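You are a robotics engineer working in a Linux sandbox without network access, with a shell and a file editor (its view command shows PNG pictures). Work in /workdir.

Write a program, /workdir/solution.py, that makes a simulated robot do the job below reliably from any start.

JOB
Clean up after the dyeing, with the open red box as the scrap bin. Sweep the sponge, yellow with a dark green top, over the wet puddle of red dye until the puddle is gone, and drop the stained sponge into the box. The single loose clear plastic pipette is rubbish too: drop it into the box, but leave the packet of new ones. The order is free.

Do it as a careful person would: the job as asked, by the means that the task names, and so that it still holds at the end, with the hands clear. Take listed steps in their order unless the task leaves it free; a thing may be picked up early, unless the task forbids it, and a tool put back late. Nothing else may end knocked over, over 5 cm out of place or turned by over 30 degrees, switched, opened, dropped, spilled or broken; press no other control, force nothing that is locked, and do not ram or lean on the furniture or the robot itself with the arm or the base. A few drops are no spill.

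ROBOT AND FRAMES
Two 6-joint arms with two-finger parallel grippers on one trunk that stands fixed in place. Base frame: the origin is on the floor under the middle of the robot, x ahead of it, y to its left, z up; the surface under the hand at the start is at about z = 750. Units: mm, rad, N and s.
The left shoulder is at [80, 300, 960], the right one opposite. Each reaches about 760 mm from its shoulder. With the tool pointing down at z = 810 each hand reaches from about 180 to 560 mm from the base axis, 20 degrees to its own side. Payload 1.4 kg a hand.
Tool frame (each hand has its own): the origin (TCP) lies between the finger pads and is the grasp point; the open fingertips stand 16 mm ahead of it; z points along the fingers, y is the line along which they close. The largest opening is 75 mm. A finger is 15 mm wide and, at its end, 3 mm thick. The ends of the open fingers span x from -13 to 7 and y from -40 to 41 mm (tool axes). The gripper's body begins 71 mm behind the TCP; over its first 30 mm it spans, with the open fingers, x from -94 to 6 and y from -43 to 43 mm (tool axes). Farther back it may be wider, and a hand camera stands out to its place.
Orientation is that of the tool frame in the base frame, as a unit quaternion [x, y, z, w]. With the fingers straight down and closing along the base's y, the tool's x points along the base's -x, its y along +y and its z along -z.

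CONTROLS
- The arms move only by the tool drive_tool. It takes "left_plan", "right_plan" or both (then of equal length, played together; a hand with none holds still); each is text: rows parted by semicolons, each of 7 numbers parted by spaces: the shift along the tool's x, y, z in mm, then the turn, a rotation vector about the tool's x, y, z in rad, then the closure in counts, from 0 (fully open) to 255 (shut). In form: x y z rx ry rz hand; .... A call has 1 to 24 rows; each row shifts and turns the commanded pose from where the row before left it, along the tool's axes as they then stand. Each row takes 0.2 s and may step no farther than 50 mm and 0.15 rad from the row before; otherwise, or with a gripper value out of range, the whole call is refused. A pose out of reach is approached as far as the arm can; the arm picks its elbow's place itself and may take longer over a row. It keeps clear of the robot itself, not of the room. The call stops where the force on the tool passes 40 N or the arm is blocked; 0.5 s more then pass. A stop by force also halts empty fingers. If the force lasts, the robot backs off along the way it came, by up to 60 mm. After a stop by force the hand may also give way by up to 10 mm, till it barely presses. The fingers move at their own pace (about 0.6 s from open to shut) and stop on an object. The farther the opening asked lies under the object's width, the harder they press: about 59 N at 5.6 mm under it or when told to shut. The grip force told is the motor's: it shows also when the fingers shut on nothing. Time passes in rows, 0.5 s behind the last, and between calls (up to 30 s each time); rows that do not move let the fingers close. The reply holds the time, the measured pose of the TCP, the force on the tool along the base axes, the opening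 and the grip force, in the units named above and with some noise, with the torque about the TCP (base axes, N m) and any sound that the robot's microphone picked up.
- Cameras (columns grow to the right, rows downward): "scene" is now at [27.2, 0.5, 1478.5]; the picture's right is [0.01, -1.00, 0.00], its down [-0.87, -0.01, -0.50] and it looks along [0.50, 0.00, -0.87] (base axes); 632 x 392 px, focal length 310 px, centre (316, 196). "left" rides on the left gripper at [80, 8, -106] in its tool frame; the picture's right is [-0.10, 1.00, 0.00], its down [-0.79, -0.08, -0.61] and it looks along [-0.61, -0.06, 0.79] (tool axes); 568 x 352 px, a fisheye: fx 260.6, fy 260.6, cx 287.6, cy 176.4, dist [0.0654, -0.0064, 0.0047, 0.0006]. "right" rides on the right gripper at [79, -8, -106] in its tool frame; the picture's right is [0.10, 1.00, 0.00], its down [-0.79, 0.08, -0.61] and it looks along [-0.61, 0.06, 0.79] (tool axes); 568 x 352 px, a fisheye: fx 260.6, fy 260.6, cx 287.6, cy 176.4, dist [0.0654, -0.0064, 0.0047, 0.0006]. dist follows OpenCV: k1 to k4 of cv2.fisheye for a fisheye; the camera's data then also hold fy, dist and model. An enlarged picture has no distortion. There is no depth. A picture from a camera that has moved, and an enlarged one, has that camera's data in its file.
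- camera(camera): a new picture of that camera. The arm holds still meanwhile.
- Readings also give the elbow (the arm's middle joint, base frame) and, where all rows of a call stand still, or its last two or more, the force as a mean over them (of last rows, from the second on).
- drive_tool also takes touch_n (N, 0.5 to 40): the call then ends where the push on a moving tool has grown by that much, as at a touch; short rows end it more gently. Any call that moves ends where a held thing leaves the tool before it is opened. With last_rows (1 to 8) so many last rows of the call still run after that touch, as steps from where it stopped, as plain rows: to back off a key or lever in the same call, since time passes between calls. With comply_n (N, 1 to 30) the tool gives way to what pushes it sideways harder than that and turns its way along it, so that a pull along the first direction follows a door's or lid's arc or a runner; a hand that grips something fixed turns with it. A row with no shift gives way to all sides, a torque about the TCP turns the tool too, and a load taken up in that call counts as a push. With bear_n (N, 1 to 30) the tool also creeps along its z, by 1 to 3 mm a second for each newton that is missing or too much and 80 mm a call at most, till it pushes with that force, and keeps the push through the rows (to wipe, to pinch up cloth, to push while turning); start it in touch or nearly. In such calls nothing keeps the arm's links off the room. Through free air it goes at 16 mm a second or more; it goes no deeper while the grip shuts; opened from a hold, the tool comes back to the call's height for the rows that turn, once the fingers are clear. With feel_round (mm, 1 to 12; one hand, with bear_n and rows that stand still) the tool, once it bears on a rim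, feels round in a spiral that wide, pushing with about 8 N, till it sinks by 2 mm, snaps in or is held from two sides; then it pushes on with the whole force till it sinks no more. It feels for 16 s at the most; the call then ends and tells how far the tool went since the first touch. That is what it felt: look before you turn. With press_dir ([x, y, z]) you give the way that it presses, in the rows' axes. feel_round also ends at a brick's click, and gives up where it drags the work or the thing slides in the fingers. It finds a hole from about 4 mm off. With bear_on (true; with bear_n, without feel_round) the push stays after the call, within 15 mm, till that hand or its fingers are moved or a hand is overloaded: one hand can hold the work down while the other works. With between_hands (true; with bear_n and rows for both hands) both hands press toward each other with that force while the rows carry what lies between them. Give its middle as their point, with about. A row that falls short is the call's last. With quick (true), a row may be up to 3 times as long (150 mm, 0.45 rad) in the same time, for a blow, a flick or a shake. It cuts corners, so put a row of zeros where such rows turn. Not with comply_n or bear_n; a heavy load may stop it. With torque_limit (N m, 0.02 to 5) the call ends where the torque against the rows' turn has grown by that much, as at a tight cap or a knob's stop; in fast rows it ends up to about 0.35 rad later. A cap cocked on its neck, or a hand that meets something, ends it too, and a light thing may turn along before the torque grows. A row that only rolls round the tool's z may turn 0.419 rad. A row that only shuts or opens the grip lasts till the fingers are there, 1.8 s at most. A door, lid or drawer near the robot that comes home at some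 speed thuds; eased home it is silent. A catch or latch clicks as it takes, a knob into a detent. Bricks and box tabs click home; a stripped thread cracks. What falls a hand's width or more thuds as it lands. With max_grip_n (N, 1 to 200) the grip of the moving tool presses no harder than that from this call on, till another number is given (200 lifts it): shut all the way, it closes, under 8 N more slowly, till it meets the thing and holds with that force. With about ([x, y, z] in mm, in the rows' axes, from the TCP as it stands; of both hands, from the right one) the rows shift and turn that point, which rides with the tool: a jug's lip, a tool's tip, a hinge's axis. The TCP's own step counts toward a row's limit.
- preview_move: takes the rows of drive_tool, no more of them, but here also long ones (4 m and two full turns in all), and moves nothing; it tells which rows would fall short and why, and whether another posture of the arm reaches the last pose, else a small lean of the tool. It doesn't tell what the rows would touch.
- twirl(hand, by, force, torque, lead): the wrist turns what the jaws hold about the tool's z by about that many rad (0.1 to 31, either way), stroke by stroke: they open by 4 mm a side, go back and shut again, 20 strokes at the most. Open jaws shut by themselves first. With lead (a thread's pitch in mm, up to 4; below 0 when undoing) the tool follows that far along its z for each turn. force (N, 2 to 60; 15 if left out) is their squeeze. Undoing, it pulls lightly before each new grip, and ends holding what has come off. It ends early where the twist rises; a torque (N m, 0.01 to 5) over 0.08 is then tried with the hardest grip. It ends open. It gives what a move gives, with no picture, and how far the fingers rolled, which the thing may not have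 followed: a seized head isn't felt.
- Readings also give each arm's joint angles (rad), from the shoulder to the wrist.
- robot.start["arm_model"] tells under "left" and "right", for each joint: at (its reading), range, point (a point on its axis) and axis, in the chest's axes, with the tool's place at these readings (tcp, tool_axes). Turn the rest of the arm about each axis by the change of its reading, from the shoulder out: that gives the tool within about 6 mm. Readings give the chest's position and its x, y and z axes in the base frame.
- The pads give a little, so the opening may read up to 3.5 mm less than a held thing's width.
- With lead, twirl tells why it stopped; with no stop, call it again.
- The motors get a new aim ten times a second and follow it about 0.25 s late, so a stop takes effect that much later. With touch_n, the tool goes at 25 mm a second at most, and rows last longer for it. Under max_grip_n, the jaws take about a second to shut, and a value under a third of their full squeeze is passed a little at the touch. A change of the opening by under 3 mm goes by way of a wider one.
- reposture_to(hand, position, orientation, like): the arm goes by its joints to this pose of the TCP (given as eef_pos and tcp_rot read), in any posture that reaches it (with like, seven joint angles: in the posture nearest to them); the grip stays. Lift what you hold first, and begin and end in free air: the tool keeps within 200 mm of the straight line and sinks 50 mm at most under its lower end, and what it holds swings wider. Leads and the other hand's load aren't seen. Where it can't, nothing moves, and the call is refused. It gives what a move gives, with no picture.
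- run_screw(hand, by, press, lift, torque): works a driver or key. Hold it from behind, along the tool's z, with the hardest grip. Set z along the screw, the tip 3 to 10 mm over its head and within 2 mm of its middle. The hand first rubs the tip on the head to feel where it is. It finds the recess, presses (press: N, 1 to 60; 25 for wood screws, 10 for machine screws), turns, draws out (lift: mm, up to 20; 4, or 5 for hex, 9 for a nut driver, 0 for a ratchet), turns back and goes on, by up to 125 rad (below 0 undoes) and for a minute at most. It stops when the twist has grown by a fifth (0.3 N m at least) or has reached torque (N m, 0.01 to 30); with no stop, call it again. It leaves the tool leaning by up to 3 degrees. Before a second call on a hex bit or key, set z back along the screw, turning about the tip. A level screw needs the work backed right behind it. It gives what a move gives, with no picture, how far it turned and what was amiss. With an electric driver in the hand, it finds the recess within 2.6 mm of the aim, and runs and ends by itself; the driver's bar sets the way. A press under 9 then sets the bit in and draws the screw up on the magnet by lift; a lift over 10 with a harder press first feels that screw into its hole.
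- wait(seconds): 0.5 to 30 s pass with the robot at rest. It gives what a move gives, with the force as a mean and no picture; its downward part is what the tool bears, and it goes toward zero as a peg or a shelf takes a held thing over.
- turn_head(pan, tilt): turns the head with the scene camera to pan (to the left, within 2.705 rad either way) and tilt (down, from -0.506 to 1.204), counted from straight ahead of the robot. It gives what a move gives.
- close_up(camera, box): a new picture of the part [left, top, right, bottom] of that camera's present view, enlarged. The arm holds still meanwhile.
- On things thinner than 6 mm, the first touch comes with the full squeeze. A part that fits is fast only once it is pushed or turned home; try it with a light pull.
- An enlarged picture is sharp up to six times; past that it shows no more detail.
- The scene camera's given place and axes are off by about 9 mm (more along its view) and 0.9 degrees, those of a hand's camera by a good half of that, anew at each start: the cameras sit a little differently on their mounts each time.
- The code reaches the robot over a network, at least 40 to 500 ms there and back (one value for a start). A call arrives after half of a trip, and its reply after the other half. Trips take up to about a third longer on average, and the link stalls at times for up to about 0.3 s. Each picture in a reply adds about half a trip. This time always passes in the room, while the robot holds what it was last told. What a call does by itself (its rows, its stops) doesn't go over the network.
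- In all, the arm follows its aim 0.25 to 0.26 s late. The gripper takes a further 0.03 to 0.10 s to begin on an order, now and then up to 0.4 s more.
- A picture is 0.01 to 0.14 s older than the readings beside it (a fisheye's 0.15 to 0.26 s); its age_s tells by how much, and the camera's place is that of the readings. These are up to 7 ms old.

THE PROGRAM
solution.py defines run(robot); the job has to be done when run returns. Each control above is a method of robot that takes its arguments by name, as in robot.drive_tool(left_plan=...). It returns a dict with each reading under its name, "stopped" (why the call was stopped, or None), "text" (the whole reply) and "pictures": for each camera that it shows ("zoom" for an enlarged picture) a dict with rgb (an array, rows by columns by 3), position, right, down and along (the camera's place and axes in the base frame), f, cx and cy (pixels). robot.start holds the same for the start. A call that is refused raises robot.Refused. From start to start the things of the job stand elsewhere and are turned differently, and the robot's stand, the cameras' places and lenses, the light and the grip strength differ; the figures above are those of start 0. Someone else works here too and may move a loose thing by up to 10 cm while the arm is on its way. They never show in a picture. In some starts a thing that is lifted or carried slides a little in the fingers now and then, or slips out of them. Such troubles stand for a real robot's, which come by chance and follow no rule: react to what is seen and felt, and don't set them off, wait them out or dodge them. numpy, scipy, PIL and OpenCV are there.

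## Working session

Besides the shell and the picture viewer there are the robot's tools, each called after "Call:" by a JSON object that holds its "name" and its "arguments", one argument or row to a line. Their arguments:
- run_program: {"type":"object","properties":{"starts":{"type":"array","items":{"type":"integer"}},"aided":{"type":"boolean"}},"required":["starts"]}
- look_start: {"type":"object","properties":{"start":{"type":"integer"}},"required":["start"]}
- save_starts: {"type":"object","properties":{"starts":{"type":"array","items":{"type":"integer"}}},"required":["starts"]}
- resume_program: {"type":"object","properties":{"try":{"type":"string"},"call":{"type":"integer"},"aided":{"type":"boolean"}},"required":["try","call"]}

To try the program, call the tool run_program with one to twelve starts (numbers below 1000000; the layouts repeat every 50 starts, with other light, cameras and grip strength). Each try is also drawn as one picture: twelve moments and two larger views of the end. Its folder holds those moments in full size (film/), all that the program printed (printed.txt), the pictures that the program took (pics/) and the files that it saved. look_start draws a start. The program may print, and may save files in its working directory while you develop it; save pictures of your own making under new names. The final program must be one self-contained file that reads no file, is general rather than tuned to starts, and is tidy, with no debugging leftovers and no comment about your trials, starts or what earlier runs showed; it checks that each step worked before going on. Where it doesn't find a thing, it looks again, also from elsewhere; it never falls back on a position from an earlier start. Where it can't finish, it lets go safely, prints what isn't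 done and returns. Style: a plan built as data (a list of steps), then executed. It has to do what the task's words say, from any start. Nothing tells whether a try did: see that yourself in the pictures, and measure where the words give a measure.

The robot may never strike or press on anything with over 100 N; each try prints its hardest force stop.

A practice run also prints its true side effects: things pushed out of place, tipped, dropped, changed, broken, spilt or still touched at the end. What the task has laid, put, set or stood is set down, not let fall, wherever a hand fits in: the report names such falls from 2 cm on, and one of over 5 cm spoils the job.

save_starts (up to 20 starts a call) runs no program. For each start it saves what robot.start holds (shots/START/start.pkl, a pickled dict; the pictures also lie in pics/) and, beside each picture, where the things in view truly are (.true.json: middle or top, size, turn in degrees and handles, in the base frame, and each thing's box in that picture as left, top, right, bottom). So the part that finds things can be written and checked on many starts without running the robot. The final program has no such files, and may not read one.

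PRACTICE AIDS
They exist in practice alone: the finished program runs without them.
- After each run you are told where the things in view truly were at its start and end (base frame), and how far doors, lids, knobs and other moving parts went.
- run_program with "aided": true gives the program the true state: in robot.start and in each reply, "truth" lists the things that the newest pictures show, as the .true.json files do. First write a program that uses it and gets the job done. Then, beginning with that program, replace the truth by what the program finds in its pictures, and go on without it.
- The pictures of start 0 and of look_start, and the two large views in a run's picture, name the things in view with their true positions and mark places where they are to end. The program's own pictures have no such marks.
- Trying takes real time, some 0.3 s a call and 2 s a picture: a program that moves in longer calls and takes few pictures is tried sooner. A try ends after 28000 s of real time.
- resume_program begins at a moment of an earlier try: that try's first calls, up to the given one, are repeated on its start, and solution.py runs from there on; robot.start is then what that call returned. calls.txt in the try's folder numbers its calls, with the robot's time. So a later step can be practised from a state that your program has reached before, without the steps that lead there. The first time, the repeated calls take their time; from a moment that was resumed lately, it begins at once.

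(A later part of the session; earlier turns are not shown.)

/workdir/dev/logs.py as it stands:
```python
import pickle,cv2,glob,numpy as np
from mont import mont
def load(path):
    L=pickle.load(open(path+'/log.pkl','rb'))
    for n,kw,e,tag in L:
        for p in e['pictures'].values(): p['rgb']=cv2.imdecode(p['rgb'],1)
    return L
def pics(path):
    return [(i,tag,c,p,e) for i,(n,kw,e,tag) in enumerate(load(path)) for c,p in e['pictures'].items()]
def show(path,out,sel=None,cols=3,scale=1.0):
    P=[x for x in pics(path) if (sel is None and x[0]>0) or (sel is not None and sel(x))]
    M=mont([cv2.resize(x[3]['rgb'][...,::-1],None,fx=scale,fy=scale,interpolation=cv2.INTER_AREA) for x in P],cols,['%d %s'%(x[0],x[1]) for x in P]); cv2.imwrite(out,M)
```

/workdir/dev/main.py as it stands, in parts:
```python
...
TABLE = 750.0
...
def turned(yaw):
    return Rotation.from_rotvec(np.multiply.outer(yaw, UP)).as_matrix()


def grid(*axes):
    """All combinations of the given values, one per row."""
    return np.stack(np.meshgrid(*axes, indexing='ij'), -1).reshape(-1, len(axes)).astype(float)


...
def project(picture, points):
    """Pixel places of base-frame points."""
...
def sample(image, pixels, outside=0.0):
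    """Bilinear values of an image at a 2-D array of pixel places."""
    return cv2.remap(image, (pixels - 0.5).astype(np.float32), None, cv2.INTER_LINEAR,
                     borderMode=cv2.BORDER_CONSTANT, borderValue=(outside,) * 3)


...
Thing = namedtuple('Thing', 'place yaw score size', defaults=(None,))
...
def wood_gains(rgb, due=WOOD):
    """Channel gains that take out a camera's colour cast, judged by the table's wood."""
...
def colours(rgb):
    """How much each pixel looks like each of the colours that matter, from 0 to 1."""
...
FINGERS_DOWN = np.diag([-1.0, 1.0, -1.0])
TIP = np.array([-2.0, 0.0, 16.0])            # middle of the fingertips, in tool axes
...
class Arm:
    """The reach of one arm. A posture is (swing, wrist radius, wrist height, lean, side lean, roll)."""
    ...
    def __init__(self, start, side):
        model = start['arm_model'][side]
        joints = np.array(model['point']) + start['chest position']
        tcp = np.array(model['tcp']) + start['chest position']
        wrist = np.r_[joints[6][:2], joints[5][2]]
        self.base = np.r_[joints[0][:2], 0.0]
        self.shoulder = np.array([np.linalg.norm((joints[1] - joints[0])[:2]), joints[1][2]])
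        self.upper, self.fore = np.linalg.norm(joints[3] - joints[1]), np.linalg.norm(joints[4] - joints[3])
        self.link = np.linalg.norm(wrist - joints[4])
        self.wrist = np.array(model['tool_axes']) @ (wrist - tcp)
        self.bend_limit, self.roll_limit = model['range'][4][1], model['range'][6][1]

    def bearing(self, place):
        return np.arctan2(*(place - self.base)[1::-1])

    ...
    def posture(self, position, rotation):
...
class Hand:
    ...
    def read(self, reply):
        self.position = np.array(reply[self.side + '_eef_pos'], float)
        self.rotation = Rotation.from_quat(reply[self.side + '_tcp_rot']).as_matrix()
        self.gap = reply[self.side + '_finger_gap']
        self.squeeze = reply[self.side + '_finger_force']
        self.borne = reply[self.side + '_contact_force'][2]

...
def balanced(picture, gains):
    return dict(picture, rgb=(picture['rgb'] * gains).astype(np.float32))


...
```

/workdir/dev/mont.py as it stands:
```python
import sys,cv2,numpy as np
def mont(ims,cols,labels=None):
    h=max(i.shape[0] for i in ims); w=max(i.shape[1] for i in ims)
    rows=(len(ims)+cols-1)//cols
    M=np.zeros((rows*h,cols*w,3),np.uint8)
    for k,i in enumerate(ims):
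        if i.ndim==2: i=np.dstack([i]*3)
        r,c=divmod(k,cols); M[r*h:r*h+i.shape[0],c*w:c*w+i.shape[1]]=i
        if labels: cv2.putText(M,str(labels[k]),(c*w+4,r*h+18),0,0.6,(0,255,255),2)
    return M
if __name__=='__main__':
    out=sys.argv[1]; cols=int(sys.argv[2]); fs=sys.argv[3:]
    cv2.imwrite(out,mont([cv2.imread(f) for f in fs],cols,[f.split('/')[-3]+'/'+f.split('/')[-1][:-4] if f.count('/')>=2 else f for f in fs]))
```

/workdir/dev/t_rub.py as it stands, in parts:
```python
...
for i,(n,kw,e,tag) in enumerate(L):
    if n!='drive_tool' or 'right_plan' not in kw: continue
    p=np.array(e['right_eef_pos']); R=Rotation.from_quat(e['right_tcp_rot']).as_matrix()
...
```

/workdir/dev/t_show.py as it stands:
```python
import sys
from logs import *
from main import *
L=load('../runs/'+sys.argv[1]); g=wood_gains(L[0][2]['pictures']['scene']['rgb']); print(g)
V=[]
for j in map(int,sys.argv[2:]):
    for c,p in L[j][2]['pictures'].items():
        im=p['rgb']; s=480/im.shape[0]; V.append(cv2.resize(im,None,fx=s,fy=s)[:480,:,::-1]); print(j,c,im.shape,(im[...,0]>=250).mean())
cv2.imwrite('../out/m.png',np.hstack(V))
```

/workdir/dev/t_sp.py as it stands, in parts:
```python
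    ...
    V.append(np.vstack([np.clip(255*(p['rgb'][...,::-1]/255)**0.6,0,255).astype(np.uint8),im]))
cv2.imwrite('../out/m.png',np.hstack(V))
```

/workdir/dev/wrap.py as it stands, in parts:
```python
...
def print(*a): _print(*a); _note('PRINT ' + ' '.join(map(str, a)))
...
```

```bash
cd /workdir/dev && grep -n -i "sponge\|PRINT\|gap\|plan_wipe" ../runs/030_start167/trace.txt | sed -n 1,90p | cut -c1-130
```

```text
4:10 t10 PRINT find the box: done
14:23 t40    gap 11.7
21:39 t68 LET GO pipette at [591. -56. 865.] gap 11.7 planned pts [641. -61. 903.]
30:50 t80 PRINT drop the pipette into the box: done
31:50 t80 PRINT move the hands clear: done
34:53 t80 find_sponge [337.3 -68.5 766. ] yaw 140 s 0.921 [90. 60. 32.]
35:53 t80 sponge_grasp [331. -64. 775.] ypr[-40.  21.   0.] cost 14 along 0
36:57 t110 find_sponge [346.  -90.6 766. ] yaw 144 s 0.855 [90. 60. 32.]
37:57 t110 sponge_grasp [340. -86. 775.] ypr[-36.  21.   0.] cost 16 along 0
38:60 t113 find_sponge [344.3 -87.8 766. ] yaw 143 s 0.847 [90. 60. 32.]
39:60 t113 sponge_grasp [338. -83. 775.] ypr[-37.  21.   0.] cost 14 along 0
40:62 t115 find_sponge [344.5 -85.4 766. ] yaw 143 s 0.814 [90. 60. 32.]
42:66 t125    gap 24.0
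43:68 t129 PRINT wipe up the puddle: the sponge slips as it is lifted
44:74 t139 LET GO sponge at [337. -83. 784.] gap 8.3 planned pts [343. -88. 775.]
45:76 t139    truth sponge [349.0, -64.0, 769.0] gift box [639.0, -62.0, 798.0]
47:83 t151 find_sponge [365.1 -68.6 766. ] yaw 141 s 0.913 [90. 60. 32.]
48:83 t151 sponge_grasp [359. -64. 772.] ypr[-39.  21.   0.] cost 14 along 0
49:88 t161 find_sponge [362.5 -68.1 766. ] yaw 144 s 0.824 [90. 60. 32.]
50:88 t161 sponge_grasp [356. -64. 772.] ypr[-36.  21.   0.] cost 16 along 0
51:90 t163 find_sponge [364.2 -66.6 766. ] yaw 143 s 0.796 [90. 60. 32.]
52:90 t163 sponge_grasp [358. -62. 772.] ypr[-37.  21.   0.] cost 14 along 0
53:92 t165 find_sponge [365.5 -65.3 766. ] yaw 143 s 0.754 [90. 60. 32.]
55:97 t176    gap 24.8
58:103 t186 plan_wipe [ 433. -202.  772.] ypr[15. 21.  0.] cost 0 along 0
59:108 t196 PRINT wipe up the puddle: the sponge slips on the way to the puddle
60:116 t212 LET GO sponge at [359. -62. 785.] gap 13.9 planned pts [365. -67. 779.]
61:118 t212    truth sponge [367.0, -48.0, 773.0] gift box [639.0, -62.0, 798.0]
63:125 t224 find_sponge [378.8 -58.1 780. ] yaw 325 s 0.897 [90. 32. 60.]
64:125 t224 sponge_grasp [373. -54. 797.] ypr[-35.  21.   0.] cost 13 along 0
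65:130 t234 find_sponge [386.2 -63.2 780. ] yaw 328 s 0.762 [90. 32. 60.]
66:130 t234 sponge_grasp [380. -59. 797.] ypr[-32.  21.   0.] cost 14 along 0
67:132 t237 find_sponge [379.7 -57.3 780. ] yaw 328 s 0.806 [90. 32. 60.]
68:132 t237 sponge_grasp [373. -53. 797.] ypr[-32.  21.   0.] cost 13 along 0
69:135 t240 find_sponge [380.6 -55.3 780. ] yaw 328 s 0.766 [90. 32. 60.]
71:137 t249    gap 15.1
74:142 t258 plan_wipe [ 441. -207.  797.] ypr[14. 21.  0.] cost 0 along 0
75:151 t278 PRINT wipe up the puddle: the sponge slips while wiping
76:160 t294 LET GO sponge at [378. -47. 793.] gap 13.9 planned pts [385. -51. 776.]
77:162 t294    truth sponge [376.0, -37.0, 781.0] gift box [639.0, -62.0, 798.0]
79:169 t307 find_sponge [385.9 -62.7 780. ] yaw 326 s 0.892 [90. 32. 60.]
80:169 t307 sponge_grasp [380. -58. 797.] ypr[-34.  21.   0.] cost 13 along 0
81:174 t317 find_sponge [385.4 -61.8 780. ] yaw 329 s 0.767 [90. 32. 60.]
82:174 t317 sponge_grasp [379. -58. 797.] ypr[-31.  21.   0.] cost 15 along 0
83:176 t320 find_sponge [380.1 -56.9 780. ] yaw 329 s 0.806 [90. 32. 60.]
84:176 t320 sponge_grasp [374. -53. 797.] ypr[-31.  21.   0.] cost 12 along 0
85:179 t323 find_sponge [387.9 -59.3 780. ] yaw 326 s 0.753 [90. 32. 60.]
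86:179 t323 sponge_grasp [382. -55. 797.] ypr[-34.  21.   0.] cost 15 along 0
87:182 t326 find_sponge [385.9 -58.  780. ] yaw 329 s 0.772 [90. 32. 60.]
89:185 t336    gap 15.3
92:190 t344 plan_wipe [ 440. -206.  797.] ypr[14. 21.  0.] cost 0 along 0
93:199 t363 PRINT wipe up the puddle: the sponge slips while wiping
94:208 t380 LET GO sponge at [383. -52. 793.] gap 13.9 planned pts [389. -56. 776.]
95:210 t380    truth sponge [374.0, -37.0, 781.0] gift box [639.0, -62.0, 798.0]
97:217 t392 find_sponge [384.8 -61.5 780. ] yaw 324 s 0.889 [90. 32. 60.]
98:217 t392 sponge_grasp [379. -57. 797.] ypr[-36.  21.   0.] cost 13 along 0
99:221 t402 find_sponge [390.3 -66.1 780. ] yaw 326 s 0.771 [90. 32. 60.]
100:221 t402 sponge_grasp [384. -62. 797.] ypr[-34.  21.   0.] cost 14 along 0
101:223 t404 find_sponge [373.3 -53.2 780. ] yaw 328 s 0.813 [90. 32. 60.]
102:223 t404 sponge_grasp [367. -49. 797.] ypr[-32.  21.   0.] cost 14 along 0
103:227 t408 find_sponge [390.7 -63.  780. ] yaw 325 s 0.755 [90. 32. 60.]
104:227 t408 sponge_grasp [384. -59. 797.] ypr[-35.  21.   0.] cost 15 along 0
105:231 t413 find_sponge [378.8 -56.3 780. ] yaw 327 s 0.827 [90. 32. 60.]
106:231 t413 sponge_grasp [372. -52. 797.] ypr[-33.  21.   0.] cost 14 along 0
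107:234 t416 find_sponge [378.4 -55.2 780. ] yaw 328 s 0.762 [90. 32. 60.]
108:234 t416 sponge_grasp [372. -51. 797.] ypr[-32.  21.   0.] cost 13 along 0
109:237 t420 find_sponge [398.8 -67.1 780. ] yaw 325 s 0.726 [90. 32. 60.]
110:237 t420 sponge_grasp [393. -63. 797.] ypr[-35.  21.   0.] cost 15 along 0
111:240 t424 find_sponge [379.1 -56.4 780. ] yaw 327 s 0.844 [90. 32. 60.]
112:240 t424 sponge_grasp [373. -52. 797.] ypr[-33.  21.   0.] cost 14 along 0
113:243 t427 find_sponge [385.6 -59.3 780. ] yaw 327 s 0.767 [90. 32. 60.]
114:243 t427 PRINT wipe up the puddle: the hand does not come to rest over the sponge
116:247 t435 find_sponge [390.3 -66.1 780. ] yaw 325 s 0.887 [90. 32. 60.]
117:247 t435 sponge_grasp [384. -62. 797.] ypr[-35.  21.   0.] cost 13 along 0
118:250 t443 find_sponge [390.1 -65.9 780. ] yaw 326 s 0.770 [90. 32. 60.]
119:250 t443 sponge_grasp [384. -62. 797.] ypr[-34.  21.   0.] cost 14 along 0
120:253 t447 find_sponge [373.1 -52.9 780. ] yaw 328 s 0.820 [90. 32. 60.]
121:253 t447 sponge_grasp [367. -49. 797.] ypr[-32.  21.   0.] cost 14 along 0
122:257 t451 find_sponge [389.7 -62.  780. ] yaw 327 s 0.749 [90. 32. 60.]
123:257 t451 sponge_grasp [383. -58. 797.] ypr[-33.  21.   0.] cost 14 along 0
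124:260 t455 find_sponge [377.9 -56.1 780. ] yaw 328 s 0.800 [90. 32. 60.]
125:260 t455 sponge_grasp [372. -52. 797.] ypr[-32.  21.   0.] cost 13 along 0
126:265 t460 find_sponge [395.3 -66.  780. ] yaw 326 s 0.756 [90. 32. 60.]
127:265 t460 sponge_grasp [389. -62. 797.] ypr[-34.  21.   0.] cost 14 along 0
128:268 t464 find_sponge [373.1 -52.8 780. ] yaw 328 s 0.841 [90. 32. 60.]
129:268 t464 sponge_grasp [367. -49. 797.] ypr[-32.  21.   0.] cost 14 along 0
130:271 t467 find_sponge [397.  -66.9 780. ] yaw 325 s 0.738 [90. 32. 60.]
131:271 t467 sponge_grasp [391. -63. 797.] ypr[-35.  21.   0.] cost 15 along 0
132:274 t470 find_sponge [378.5 -56.1 780. ] yaw 327 s 0.843 [90. 32. 60.]
133:274 t470 PRINT wipe up the puddle: the hand does not come to rest over the sponge
```

```bash
cd /workdir/dev && python - <<'E'
from logs import *
from main import *
L=load('../runs/030_start167')
for a,b in ((57,78),(88,121),(135,152)):
  for i in range(a,b):
    n,kw,e,tag=L[i]
    if 'right_eef_pos' not in e: print(i,n); continue
    T={t['name']:t for t in e.get('truth',[])}
    s=T.get('sponge',{})
    R=Rotation.from_quat(e['right_tcp_rot']).as_matrix()
    ypr=np.round(Rotation.from_matrix(R@FINGERS_DOWN).as_euler('ZXY',degrees=True)[[0,2,1]]*[1,-1,1]).astype(int)
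    print(i,n[:5],'t%.0f'%e['time'],np.round(e['right_eef_pos']).astype(int),ypr,'gap',e['right_finger_gap'],'sq',e['right_finger_force'],'F',np.round(e['right_contact_force']).astype(int),s.get('centre'),tag.split('/')[-1],kw.get('max_grip_n',''))
print(s)
E
python t_show.py 030_start167 57 60 62
```

```text
57 camera
58 drive t112 [339 -85 825] [-35  21   0] gap 75.0 sq 0.1 F [1 2 2] [344.0, -70.0, 766.0] straddle_sponge 
59 drive t113 [340 -86 822] [-35  21   0] gap 75.0 sq 0.1 F [-2 -2  2] [344.0, -70.0, 766.0] straddle_sponge 
60 camera
61 drive t115 [339 -85 806] [-37  21   0] gap 75.0 sq 0.0 F [-1 -2  2] [344.0, -70.0, 766.0] straddle_sponge 
62 camera
63 drive t117 [343 -77 778] [-37  21   1] gap 75.0 sq 0.0 F [0 0 4] [348.0, -66.0, 773.0] straddle_sponge 
64 drive t118 [342 -77 775] [-37  21   1] gap 75.0 sq 0.1 F [1 0 4] [347.0, -66.0, 773.0] straddle_sponge 
65 drive t119 [340 -79 775] [-37  22   0] gap 75.0 sq 0.1 F [0 0 3] [346.0, -67.0, 771.0] straddle_sponge 
66 drive t125 [342 -79 777] [-37  22   1] gap 24.0 sq 8.8 F [3 3 4] [347.0, -67.0, 769.0] grip 18.0
67 drive t127 [330 -89 820] [-37  21  -3] gap 13.9 sq 12.6 F [-3 -2 -1] [335.0, -74.0, 800.0] lift 
68 drive t129 [342 -80 907] [-37  22   0] gap 13.8 sq 10.5 F [-3 -2 -2] [349.0, -63.0, 886.0] lift 
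69 wait t131 [341 -79 908] [-37  22   0] gap 8.5 sq 17.1 F [ 1  0 -1] [353.0, -62.0, 887.0] put_back 
70 drive t132 [340 -80 908] [-37  22   0] gap 8.5 sq 17.5 F [-1  0 -1] [352.0, -63.0, 887.0] set_down 
71 drive t134 [340 -77 807] [-37  21   1] gap 8.5 sq 17.2 F [-3 -2  2] [352.0, -59.0, 787.0] set_down 
72 drive t135 [338 -80 800] [-37  21   0] gap 8.5 sq 17.0 F [2 3 1] [349.0, -62.0, 780.0] set_down 
73 drive t136 [338 -83 787] [-37  21   0] gap 8.3 sq 16.9 F [-3  0  4] [349.0, -64.0, 770.0] set_down 
74 drive t139 [337 -83 784] [-37  21   0] gap 8.3 sq 16.0 F [-1  0  3] [349.0, -64.0, 769.0] set_down 
75 camera
76 camera
77 drive t141 [336 -85 783] [-37  21  -1] gap 71.9 sq 0.0 F [-2 -2  3] [364.0, -47.0, 766.0] set_down 
88 camera
89 drive t163 [355 -64 823] [-36  21   0] gap 75.0 sq 0.0 F [-2 -1  1] [363.0, -48.0, 766.0] straddle_sponge 
90 camera
91 drive t165 [358 -62 807] [-36  21   0] gap 75.0 sq 0.0 F [0 1 1] [363.0, -48.0, 766.0] straddle_sponge 
92 camera
93 drive t167 [364 -56 777] [-37  21   2] gap 75.0 sq 0.0 F [0 0 4] [368.0, -42.0, 775.0] straddle_sponge 
94 drive t169 [362 -58 774] [-37  21   1] gap 75.0 sq 0.0 F [-2 -1  4] [367.0, -43.0, 774.0] straddle_sponge 
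95 drive t170 [361 -58 772] [-37  21   1] gap 75.0 sq 0.0 F [-1 -1  3] [367.0, -43.0, 773.0] straddle_sponge 
96 drive t171 [360 -60 772] [-37  21   0] gap 75.0 sq 0.0 F [-2 -2  3] [366.0, -44.0, 772.0] straddle_sponge 
97 drive t176 [364 -57 774] [-37  21   1] gap 24.8 sq 12.0 F [2 2 4] [367.0, -43.0, 771.0] grip 18.0
98 drive t178 [348 -72 812] [-36  20  -5] gap 24.5 sq 6.0 F [ 3  2 -1] [354.0, -58.0, 794.0] lift 
99 drive t180 [365 -57 829] [-36  21   1] gap 16.5 sq 11.5 F [ 1  2 -2] [371.0, -42.0, 814.0] lift 
100 drive t181 [364 -58 903] [-36  21   1] gap 14.3 sq 14.4 F [ 0  0 -3] [370.0, -43.0, 887.0] lift 
101 close_up
102 drive t186 [ 485 -377  926] [-11  21   1] gap 14.3 sq 14.6 F [-5  3 -1] [496.0, -372.0, 913.0] clear_view 
103 close_up
104 drive t191 [ 438 -206  901] [15 21  0] gap 14.3 sq 14.2 F [7 0 1] [443.0, -191.0, 889.0] rub 
105 drive t193 [ 439 -201  795] [15 22  0] gap 14.3 sq 15.3 F [-1 -2  4] [444.0, -187.0, 784.0] rub 
106 drive t194 [ 438 -202  791] [15 22  0] gap 14.3 sq 14.2 F [ 1 -1  3] [443.0, -187.0, 781.0] rub 
107 drive t195 [ 437 -202  788] [15 22  0] gap 14.3 sq 13.8 F [-4 -2  3] [443.0, -188.0, 778.0] rub 
108 drive t196 [ 436 -202  788] [14 22  0] gap 13.9 sq 14.5 F [-2 -2  3] [442.0, -188.0, 778.0] rub 
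109 wait t198 [ 436 -202  788] [14 22  0] gap 13.9 sq 14.7 F [-2 -2  3] [442.0, -188.0, 778.0] put_back 
110 drive t200 [ 421 -206  826] [14 17  0] gap 14.1 sq 14.7 F [ 0 -1 -2] [425.0, -193.0, 811.0] set_down 
111 drive t201 [ 436 -201  904] [14 22  0] gap 14.1 sq 14.6 F [-5 -2 -4] [441.0, -187.0, 891.0] set_down 
112 drive t205 [359 -60 913] [-36  21   1] gap 14.1 sq 15.0 F [-3 -4 -2] [367.0, -46.0, 897.0] set_down 
113 drive t207 [363 -59 799] [-37  21   0] gap 14.1 sq 14.6 F [ 0 -1  3] [370.0, -45.0, 784.0] set_down 
114 drive t208 [360 -61 796] [-37  21   0] gap 13.9 sq 15.2 F [0 1 0] [367.0, -47.0, 781.0] set_down 
115 drive t209 [360 -62 787] [-37  21   0] gap 13.9 sq 14.3 F [-1 -1  5] [368.0, -47.0, 774.0] set_down 
116 drive t212 [359 -62 785] [-37  22   0] gap 13.9 sq 14.4 F [ 0 -1  4] [367.0, -48.0, 773.0] set_down 
117 camera
118 camera
119 drive t214 [368 -56 784] [-37  22   2] gap 72.4 sq 0.5 F [1 0 3] [382.0, -31.0, 784.0] set_down 
120 wait t216 [368 -56 784] [-37  22   2] gap 72.4 sq 0.4 F [1 1 2] [381.0, -32.0, 784.0] set_down 
135 camera
136 drive t243 [375 -50 798] [-32  21   0] gap 75.0 sq 0.0 F [0 0 2] [376.0, -37.0, 783.0] straddle_sponge 
137 drive t249 [375 -50 795] [-32  21   0] gap 15.1 sq 14.5 F [-3 -5  1] [373.0, -39.0, 783.0] grip 18.0
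138 drive t251 [372 -54 841] [-32  21  -1] gap 18.5 sq 10.5 F [-3 -4 -2] [370.0, -43.0, 828.0] lift 
139 drive t253 [374 -49 930] [-32  21   0] gap 15.0 sq 14.7 F [ 0 -2 -2] [373.0, -38.0, 916.0] lift 
140 close_up
141 drive t258 [ 490 -376  936] [-10  21   0] gap 15.0 sq 15.1 F [-6  1 -1] [495.0, -378.0, 926.0] clear_view 
142 close_up
143 drive t263 [ 441 -209  922] [14 21  1] gap 15.0 sq 14.3 F [ 0  0 -1] [443.0, -204.0, 912.0] rub 
144 drive t265 [ 445 -207  821] [14 22  0] gap 15.0 sq 14.0 F [3 0 1] [448.0, -201.0, 812.0] rub 
145 drive t266 [ 440 -208  811] [14 21  0] gap 15.0 sq 14.5 F [4 0 1] [443.0, -202.0, 802.0] rub 
146 drive t268 [ 441 -207  792] [14 21  0] gap 15.0 sq 14.7 F [ 0 -1  4] [443.0, -202.0, 783.0] rub 
147 drive t270 [ 444 -206  788] [14 22  0] gap 15.0 sq 15.0 F [-1  0  5] [445.0, -201.0, 781.0] rub 
148 drive t272 [ 426 -155  783] [13 24 -3] gap 14.3 sq 14.1 F [ 2 -2  5] [431.0, -158.0, 780.0] rub 
149 drive t275 [ 452 -257  779] [15 25  3] gap 13.8 sq 14.8 F [-3  3  6] [454.0, -239.0, 778.0] rub 
150 drive t276 [ 445 -210  790] [14 23 -1] gap 13.9 sq 15.5 F [ 0 -2  1] [448.0, -207.0, 782.0] rub 
151 drive t278 [ 434 -211  829] [14 20 -1] gap 13.9 sq 15.8 F [-1  0 -3] [436.0, -206.0, 818.0] rub 
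{'name': 'sponge', 'centre': [436.0, -206.0, 818.0], 'corners': [[485.0, -211.0, 800.0], [480.0, -182.0, 801.0], [387.0, -200.0, 835.0], [393.0, -230.0, 835.0]], 'top_z': 852.0}
[1.         0.9875188  1.01976471]
57 right (352, 568, 3) 0.04966089148527529
60 right (352, 568, 3) 0.04646486875800256
62 right (352, 568, 3) 0.0743988076184379
```

View /workdir/out/m.png

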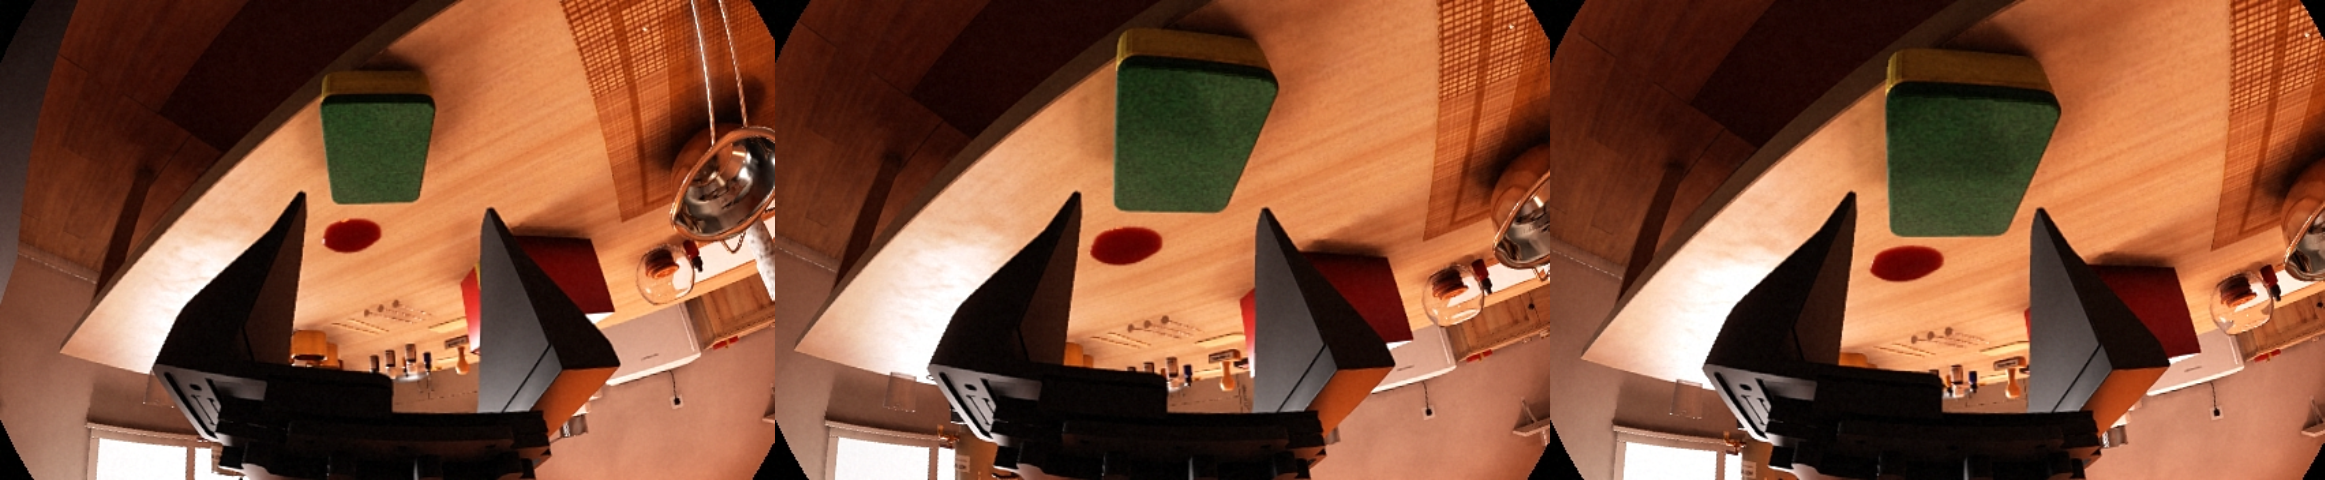

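```bash
cd /workdir/dev && cat > mk_sp.py <<'E'
import sys,glob,pickle
from logs import *
from main import *
D=[]
for run in sorted(glob.glob('../runs/0*_start*')):
    if int(run.split('/')[-1][:3])<10: continue
    try: L=pickle.load(open(run+'/log.pkl','rb')); tr=open(run+'/trace.txt').read().splitlines()
    except Exception as ex: continue
    if 'right' not in L[0][2]['pictures']: continue
    sh=[l for l in tr if 'camera_shift [' in l]
    if len(sh)<2: continue
    shift=np.array(sh[1].split('[')[1].split(']')[0].split(),float)
    g=wood_gains(cv2.imdecode(L[0][2]['pictures']['right']['rgb'],1))
    def state(j):
        e=L[j][2]; T={t['name']:t for t in e.get('truth',[])}
        return dict(pos=np.array(e['right_eef_pos']),R=Rotation.from_quat(e['right_tcp_rot']).as_matrix(),gap=e['right_finger_gap'],truth=T.get('sponge'))
    for l in tr:
        if ' find_sponge ' in l:
            j=int(l.split()[0]); n,kw,e,tag=L[j]
            if 'right' in e['pictures'] and n=='camera':
                k=max(i for i in range(j) if 'right_eef_pos' in L[i][2]); s=state(k)
                p=dict(e['pictures']['right']); p['position']=np.array(p['position'])+s['R']@shift
                after=[]
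                for i in range(j+1,min(len(L),j+12)):
                    if L[i][0]!='drive_tool': break
                    after.append(dict(state(i),grip='max_grip_n' in L[i][1]))
                if not any(a['grip'] for a in after): after=None
                D.append(dict(s,run=run.split('/')[-1],j=j,p=p,g=g,line=l,tag=tag,after=after))
pickle.dump(D,open('sp.pkl','wb')); print(len(D),len({d['run'] for d in D}))
S={}
for d in D: S.setdefault(d['run'],[]).append(float(d['line'].split(' s ')[1].split()[0]) if ' s ' in d['line'] else 0)
for r in sorted(S,key=lambda r:min(S[r]))[:16]: print(r,S[r][:8])
E
python mk_sp.py
```

```text
315 85
030_start160 [0, 0.601, 0, 0.663, 0, 0.631, 0, 0.66]
030_start167 [0.855, 0.847, 0.814, 0.824, 0.796, 0.754, 0.762, 0.806]
030_start172 [0.811, 0.786, 0.726, 0.836, 0.822, 0.768]
027_start104 [0.847, 0.782, 0.732]
030_start154 [0.857, 0.795, 0.732]
024_start104 [0.858, 0.769, 0.736]
026_start110 [0.838, 0.816, 0.752]
025_start110 [0.83, 0.85, 0.754]
024_start117 [0.832, 0.823, 0.81, 0.758, 0.757]
020_start104 [0.858, 0.758, 0.802]
024_start122 [0.816, 0.81, 0.769]
028_start165 [0.876, 0.876, 0.802, 0.788, 0.782]
029_start179 [0.89, 0.837, 0.792, 0.813]
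030_start179 [0.901, 0.854, 0.793]
020_start117 [0.827, 0.828, 0.802]
029_start174 [0.877, 0.84, 0.803]
```

```bash
cd /workdir/dev && cat > t_sp2.py <<'E'
import pickle
from logs import *
from main import *
D=pickle.load(open('sp.pkl','rb'))
def across_miss(p,d,sp):
    tip=d['pos']+d['R']@TIP; top=TABLE+sp.size[2]
    c=colours(p['rgb']); m=np.maximum(c['green'],c['yellow'])
    A=turned(sp.yaw); a=np.arange(-15,16,2.); b=np.arange(-50,50.1,0.5)
    pts=(grid(a,b,[0])@A.T+np.r_[sp.place[:2],top-1]).reshape(len(a),len(b),3)
    prof=sample(m,project(p,pts)).mean(0)
    return (prof*b).sum()/prof.sum(), prof.sum()*0.5
rows=[]
for d in D:
    if not d['after'] or ' s ' not in d['line']: continue
    l=d['line']; place=np.array(l.split('[')[1].split(']')[0].split(),float); yaw=np.radians(float(l.split('yaw')[1].split()[0])); size=np.array(l.split('[')[2].split(']')[0].split(),float)
    sp=Thing(place,yaw,0,size)
    p=dict(d['p']); p['rgb']=cv2.imdecode(p['rgb'],1); p=balanced(p,d['g'])
    y=d['R'][:,1]*[1,1,0]; y/=np.linalg.norm(y); sg=np.sign(turned(yaw)[:,1]@y)
    tip=d['pos']+d['R']@TIP
    est=(place-tip)@y; cm,w=across_miss(p,d,sp)
    A=d['after']; k=[i for i,a in enumerate(A) if a['grip']][0]
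    if k==0 or not d['truth'] or not A[k]['truth']: continue
    tp=lambda a:a['pos']+a['R']@TIP
    # the sponge is centred by the grip: true miss at the look = hand's way - sponge's way
    true=(tp(A[k])-tip)@y-(np.array(A[k]['truth']['centre'])-d['truth']['centre'])@y
    dz=max(a['truth']['centre'][2] for a in A[:k] if a['truth'])-d['truth']['centre'][2]
    gaps=[a['gap'] for a in A[k:k+3]]
    print(d['run'],d['j'],'h%d est %.1f edge %.1f w %.0f true %.1f | hand %.1f dz %.0f gaps'%(size[2],est,est+sg*cm,w,true,(tp(A[0])-tip)@y,dz),np.round(gaps), 'tipz %.0f'%tip[2])
    rows.append((est,est+sg*cm,true,dz))
r=np.array(rows); ok=r[:,3]<2
for i in (0,1): e=r[ok,2]-r[ok,i]; print(e.mean(),e.std(),abs(e).max())
print((~ok).sum(),len(ok))
E
python t_sp2.py
```

```text
012_start10 89 h32 est -0.6 edge -1.8 w 63 true -1.4 | hand -3.7 dz 0 gaps [32. 33.] tipz 804
012_start13 131 h32 est -2.7 edge -2.4 w 62 true -4.1 | hand -9.2 dz 17 gaps [22. 22.] tipz 804
012_start22 167 h32 est -1.8 edge 1.9 w 67 true -0.9 | hand 1.5 dz 0 gaps [30. 24. 24.] tipz 805
012_start29 64 h32 est 0.8 edge 1.0 w 65 true -0.0 | hand 2.3 dz 0 gaps [34. 28.] tipz 805
012_start5 49 h32 est 3.2 edge 2.6 w 62 true 1.8 | hand 3.1 dz 0 gaps [32. 26. 26.] tipz 804
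012_start9 122 h32 est 1.9 edge 3.3 w 65 true -0.5 | hand 4.8 dz 0 gaps [31. 26. 26.] tipz 804
019_start51 59 h32 est -0.9 edge -0.6 w 63 true 1.4 | hand -0.7 dz 0 gaps [32. 28. 26.] tipz 806
019_start56 50 h32 est -2.3 edge 0.0 w 64 true 0.6 | hand 2.5 dz 0 gaps [33. 30. 30.] tipz 804
019_start62 86 h32 est -1.0 edge -1.1 w 58 true 0.6 | hand -1.5 dz 0 gaps [30. 24. 23.] tipz 803
019_start66 92 h32 est -2.8 edge -2.4 w 62 true -2.2 | hand -4.0 dz 0 gaps [29. 25. 24.] tipz 803
019_start70 51 h32 est -0.9 edge -1.0 w 62 true -2.3 | hand -1.8 dz 0 gaps [31. 24. 24.] tipz 804
019_start72 91 h32 est -4.5 edge -1.3 w 66 true -3.4 | hand -5.9 dz 0 gaps [32. 28. 25.] tipz 807
019_start79 68 h32 est 2.8 edge 5.2 w 66 true 4.5 | hand 6.5 dz 0 gaps [33. 29. 27.] tipz 803
019_start83 49 h32 est 0.1 edge -0.0 w 64 true -0.8 | hand 1.9 dz 0 gaps [33. 28. 28.] tipz 805
020_start100 101 h32 est -3.4 edge -2.8 w 63 true -2.5 | hand -3.7 dz 0 gaps [31. 25. 25.] tipz 806
020_start102 54 h32 est 1.5 edge 2.0 w 61 true 4.7 | hand 2.9 dz 0 gaps [30. 25. 24.] tipz 804
020_start103 52 h32 est -0.2 edge 0.2 w 63 true -0.4 | hand 0.3 dz 0 gaps [32. 32. 30.] tipz 804
020_start104 53 h32 est 0.1 edge 3.0 w 65 true -0.3 | hand 4.7 dz 0 gaps [34. 29. 27.] tipz 806
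020_start107 51 h32 est -1.6 edge -0.3 w 65 true -0.3 | hand -0.5 dz 0 gaps [35. 32. 28.] tipz 804
020_start108 52 h32 est 0.7 edge 1.7 w 63 true 3.3 | hand 3.9 dz 0 gaps [29. 25. 24.] tipz 803
020_start111 62 h32 est 2.0 edge 2.0 w 62 true 2.0 | hand 2.5 dz 0 gaps [30. 26. 26.] tipz 806
020_start114 57 h32 est 2.3 edge 1.1 w 65 true 6.1 | hand -0.1 dz 17 gaps [24. 22. 22.] tipz 805
020_start115 57 h32 est 2.1 edge 2.2 w 64 true 0.9 | hand 4.0 dz 0 gaps [33. 29. 27.] tipz 802
020_start117 65 h32 est 2.6 edge 2.5 w 57 true 8.0 | hand 4.2 dz 0 gaps [26. 16.  4.] tipz 803
020_start118 53 h32 est -1.9 edge -1.3 w 65 true -3.4 | hand -2.2 dz 0 gaps [34. 30. 28.] tipz 803
020_start119 107 h32 est -3.7 edge -3.2 w 62 true -1.5 | hand -1.0 dz 0 gaps [34. 28. 28.] tipz 804
024_start104 54 h32 est -0.2 edge 2.5 w 60 true 0.8 | hand 3.9 dz 0 gaps [34. 29. 28.] tipz 791
024_start114 94 h32 est 2.6 edge 1.3 w 62 true 3.0 | hand 3.9 dz 0 gaps [30. 28. 27.] tipz 792
024_start117 64 h32 est 1.6 edge 1.4 w 54 true 5.9 | hand 6.2 dz 0 gaps [28. 24. 23.] tipz 791
024_start122 88 h32 est 1.1 edge 4.6 w 68 true 2.5 | hand 3.5 dz 0 gaps [33. 28. 25.] tipz 791
024_start133 98 h32 est -2.1 edge -2.3 w 64 true -5.0 | hand -1.5 dz 0 gaps [34. 29. 27.] tipz 794
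025_start101 55 h32 est 0.6 edge 2.1 w 62 true 3.7 | hand -0.1 dz 0 gaps [34. 28. 27.] tipz 794
025_start105 53 h32 est 0.4 edge -0.6 w 61 true -1.9 | hand -1.9 dz 0 gaps [29. 27. 27.] tipz 791
025_start110 58 h32 est 0.9 edge 2.8 w 49 true 2.3 | hand 3.4 dz 0 gaps [32. 28. 28.] tipz 794
025_start123 60 h32 est 1.0 edge 1.2 w 63 true 4.0 | hand 1.1 dz 0 gaps [35. 28. 28.] tipz 795
025_start127 54 h32 est -1.0 edge -0.8 w 61 true -0.8 | hand -2.1 dz 0 gaps [30. 25. 25.] tipz 794
025_start130 96 h32 est 0.3 edge -0.3 w 66 true 0.4 | hand 0.7 dz 0 gaps [33. 29. 29.] tipz 791
025_start133 51 h32 est -1.8 edge -2.4 w 64 true -4.9 | hand -1.4 dz 0 gaps [34. 36. 28.] tipz 793
025_start134 87 h32 est 0.8 edge 0.6 w 65 true 1.0 | hand 1.2 dz 0 gaps [36. 29. 29.] tipz 791
026_start105 55 h32 est 1.7 edge 0.8 w 60 true 0.2 | hand 1.2 dz 0 gaps [32. 35. 27.] tipz 793
026_start110 57 h32 est -1.0 edge 0.6 w 47 true -0.0 | hand 1.1 dz 0 gaps [34. 28. 28.] tipz 792
026_start123 64 h32 est 0.7 edge 0.2 w 64 true 3.2 | hand 0.4 dz 0 gaps [33. 27. 26.] tipz 792
026_start127 55 h32 est -1.6 edge -1.5 w 62 true -0.6 | hand -0.2 dz 0 gaps [31. 24. 24.] tipz 793
026_start130 90 h32 est -1.6 edge -1.5 w 65 true -0.8 | hand -1.5 dz 0 gaps [36. 31. 30.] tipz 795
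026_start133 50 h32 est -0.5 edge -0.8 w 64 true -3.0 | hand 1.7 dz 0 gaps [33. 27. 27.] tipz 792
027_start104 52 h32 est -2.6 edge -0.3 w 59 true -1.1 | hand -4.0 dz 0 gaps [34. 30. 27.] tipz 792
027_start114 56 h32 est 2.3 edge 0.9 w 63 true 1.7 | hand 2.4 dz 0 gaps [32. 28. 27.] tipz 792
027_start123 107 h32 est 1.8 edge 1.5 w 63 true 4.6 | hand 2.0 dz 0 gaps [29. 28. 28.] tipz 795
027_start127 57 h32 est -0.3 edge -0.2 w 62 true 0.3 | hand -1.9 dz 0 gaps [32. 26. 26.] tipz 794
027_start130 99 h32 est 0.3 edge 0.2 w 66 true 1.0 | hand 0.4 dz 0 gaps [36. 31. 29.] tipz 792
027_start133 53 h32 est -0.8 edge -1.5 w 64 true -4.0 | hand -1.7 dz 0 gaps [31. 38. 28.] tipz 792
028_start150 54 h32 est -1.9 edge -1.1 w 60 true 0.2 | hand -2.4 dz 0 gaps [33. 41. 30.] tipz 794
028_start151 57 h32 est 0.5 edge 2.0 w 63 true 3.2 | hand 1.4 dz 0 gaps [32. 26. 26.] tipz 791
028_start152 134 h32 est -0.5 edge -0.0 w 60 true 2.1 | hand -0.4 dz 0 gaps [30. 25. 24.] tipz 792
028_start153 54 h32 est -0.8 edge -0.3 w 62 true 0.3 | hand -2.1 dz 0 gaps [33. 30. 30.] tipz 793
028_start156 52 h32 est 0.6 edge 2.2 w 64 true 3.0 | hand 0.2 dz 0 gaps [33. 31. 31.] tipz 793
028_start158 64 h32 est -0.2 edge 0.5 w 60 true 2.4 | hand -0.6 dz 0 gaps [30. 26. 24.] tipz 791
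028_start159 131 h32 est -1.8 edge -0.3 w 62 true -0.6 | hand -2.9 dz 0 gaps [33. 28. 27.] tipz 793
028_start161 59 h32 est -1.3 edge -1.6 w 62 true -3.3 | hand -3.7 dz 0 gaps [34. 28. 27.] tipz 790
028_start162 85 h32 est -0.7 edge -1.1 w 53 true 2.9 | hand -0.7 dz 0 gaps [29. 26. 25.] tipz 792
028_start163 105 h32 est -0.6 edge -0.8 w 61 true -2.9 | hand -3.0 dz 0 gaps [31. 26. 26.] tipz 794
028_start165 109 h32 est 1.9 edge 1.2 w 62 true 0.7 | hand 2.9 dz 0 gaps [31. 27. 27.] tipz 790
028_start166 134 h32 est -0.1 edge -0.3 w 60 true 0.9 | hand 0.8 dz 0 gaps [30. 26. 26.] tipz 791
029_start168 65 h32 est -0.4 edge -0.5 w 66 true -0.8 | hand 1.3 dz 0 gaps [34. 29. 28.] tipz 792
029_start169 65 h32 est 1.2 edge 2.9 w 64 true 2.5 | hand 1.9 dz 0 gaps [35. 31. 28.] tipz 793
029_start170 88 h32 est -1.6 edge -1.5 w 61 true -3.5 | hand -1.6 dz 0 gaps [33. 26. 26.] tipz 792
029_start171 58 h32 est -0.0 edge 1.0 w 52 true 2.3 | hand -0.3 dz 0 gaps [29. 24. 23.] tipz 794
029_start174 52 h32 est 0.9 edge 1.6 w 57 true 4.2 | hand 2.0 dz 0 gaps [31. 28. 27.] tipz 793
029_start175 53 h32 est -0.5 edge -0.0 w 60 true 2.7 | hand 0.6 dz 0 gaps [31. 26. 26.] tipz 792
029_start176 72 h32 est -1.2 edge 0.3 w 63 true -0.1 | hand -1.6 dz 0 gaps [30. 27. 27.] tipz 792
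029_start178 61 h32 est -0.3 edge -0.7 w 66 true 0.9 | hand -1.3 dz 0 gaps [34. 30. 29.] tipz 792
029_start179 100 h32 est 0.1 edge 2.9 w 63 true 0.5 | hand 6.0 dz 17 gaps [24. 22. 22.] tipz 794
029_start181 94 h32 est -0.6 edge -0.8 w 62 true -2.2 | hand -0.7 dz 0 gaps [34. 28. 39.] tipz 792
029_start182 74 h32 est 2.9 edge 5.4 w 66 true 4.6 | hand 8.9 dz -3 gaps [34. 40. 31.] tipz 791
029_start185 64 h32 est -1.3 edge -0.4 w 61 true 1.2 | hand 2.0 dz 0 gaps [26. 26. 26.] tipz 794
030_start154 104 h32 est -1.7 edge 0.6 w 56 true 0.5 | hand -1.9 dz 0 gaps [34. 28. 26.] tipz 792
030_start155 63 h32 est 1.4 edge 1.2 w 63 true 4.3 | hand 1.3 dz 0 gaps [34. 28. 28.] tipz 794
030_start157 58 h32 est -0.7 edge 1.1 w 64 true 0.4 | hand -0.7 dz 0 gaps [32. 28. 27.] tipz 792
030_start164 122 h32 est 1.4 edge -0.6 w 52 true 0.4 | hand 1.1 dz 0 gaps [32. 38. 30.] tipz 791
030_start167 62 h32 est 2.9 edge 2.8 w 55 true 2.5 | hand 9.2 dz 7 gaps [24. 14. 14.] tipz 792
030_start167 92 h32 est 1.5 edge 1.5 w 54 true 1.1 | hand 8.7 dz 9 gaps [25. 24. 16.] tipz 793
030_start167 135 h60 est 2.0 edge 2.4 w 33 true 6.6 | hand 3.9 dz 0 gaps [15. 18. 15.] tipz 820
030_start167 182 h60 est -1.1 edge -0.4 w 30 true 2.2 | hand 2.0 dz 0 gaps [15. 15. 15.] tipz 822
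030_start167 410 h60 est -2.6 edge -1.8 w 32 true 2.8 | hand -4.5 dz 0 gaps [17. 15. 15.] tipz 822
030_start169 68 h32 est -0.4 edge 1.3 w 63 true 1.0 | hand -1.0 dz 0 gaps [35. 31. 28.] tipz 792
030_start172 137 h32 est 1.4 edge 6.3 w 66 true 3.5 | hand 5.9 dz 0 gaps [32. 27. 25.] tipz 793
030_start173 93 h32 est -0.2 edge -0.9 w 64 true -1.2 | hand 1.2 dz 0 gaps [34. 29. 28.] tipz 792
030_start179 57 h32 est -2.4 edge -0.8 w 60 true -2.0 | hand -2.3 dz 0 gaps [33. 28. 28.] tipz 791
0.8885296063345804 1.960974429355203 5.426698965686359
0.28792938582936894 1.941118597326804 5.417605891607063
5 88
```

```bash
cd /workdir/dev && cat > t_drift.py <<'E'
import sys,glob,pickle
from logs import *
from main import *
R_=[]
for run in sorted(glob.glob('../runs/0*_start*')):
    if int(run.split('/')[-1][:3])<19: continue
    try: L=pickle.load(open(run+'/log.pkl','rb'))
    except Exception as ex: continue
    if 'arm_model' not in L[0][2]: continue
    arm=Arm(L[0][2],'right'); prev=None
    for i,(n,kw,e,tag) in enumerate(L):
        if 'right_eef_pos' not in e: continue
        p=np.array(e['right_eef_pos']); R=Rotation.from_quat(e['right_tcp_rot']).as_matrix()
        if n=='drive_tool' and 'right_plan' in kw and tag.endswith('straddle_sponge') and prev:
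            rows=np.array([r.split() for r in kw['right_plan'].split(';')],float); A=prev[1]; q=prev[0].copy()
            for r in rows: q=q+A@r[:3]; A=A@Rotation.from_rotvec(r[3:6]).as_matrix()
            B=turned(arm.bearing(p)); po=arm.posture(p,R)
            R_.append((run.split('/')[-1],i,(q-prev[0])@B,((p+R@TIP)-(q+A@TIP))@B,po,len(rows),p[2],np.array(e['right_joint angles'])-prev[2]))
        prev=p,R,np.array(e['right_joint angles'])
pickle.dump(R_,open('drift.pkl','wb'))
import matplotlib; matplotlib.use('Agg'); import matplotlib.pyplot as plt
f,ax=plt.subplots(2,3,figsize=(16,9))
C=np.array([r[2] for r in R_]); E=np.array([r[3] for r in R_]); P=np.array([r[4] for r in R_]); Z=np.array([r[6] for r in R_])
s=(C[:,2]<-24)&(Z<790)
ax[0,0].scatter(P[s,1],E[s,0],c=C[s,0],cmap='coolwarm'); ax[0,0].set_title('final descent: radial err vs radius')
ax[0,1].scatter(C[s,0],E[s,0],c=P[s,1]); ax[0,1].set_title('radial err vs radial cmd')
ax[0,2].scatter(C[s,1],E[s,1],c=P[s,1]); ax[0,2].set_title('tang err vs tang cmd')
s=abs(C).max(1)<20
for k in range(3): ax[1,k].scatter(C[s,k],E[s,k],c=C[s,2],s=12); ax[1,k].set_title('small moves err vs cmd %d'%k)
for a in ax.ravel(): a.grid()
plt.tight_layout(); plt.savefig('../out/m.png',dpi=80)
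E
python t_drift.py
```

```text
Traceback (most recent call last):
  File "/workdir/dev/t_drift.py", line 21, in <module>
    import matplotlib; matplotlib.use('Agg'); import matplotlib.pyplot as plt
    ^^^^^^^^^^^^^^^^^
ModuleNotFoundError: No module named 'matplotlib'
```

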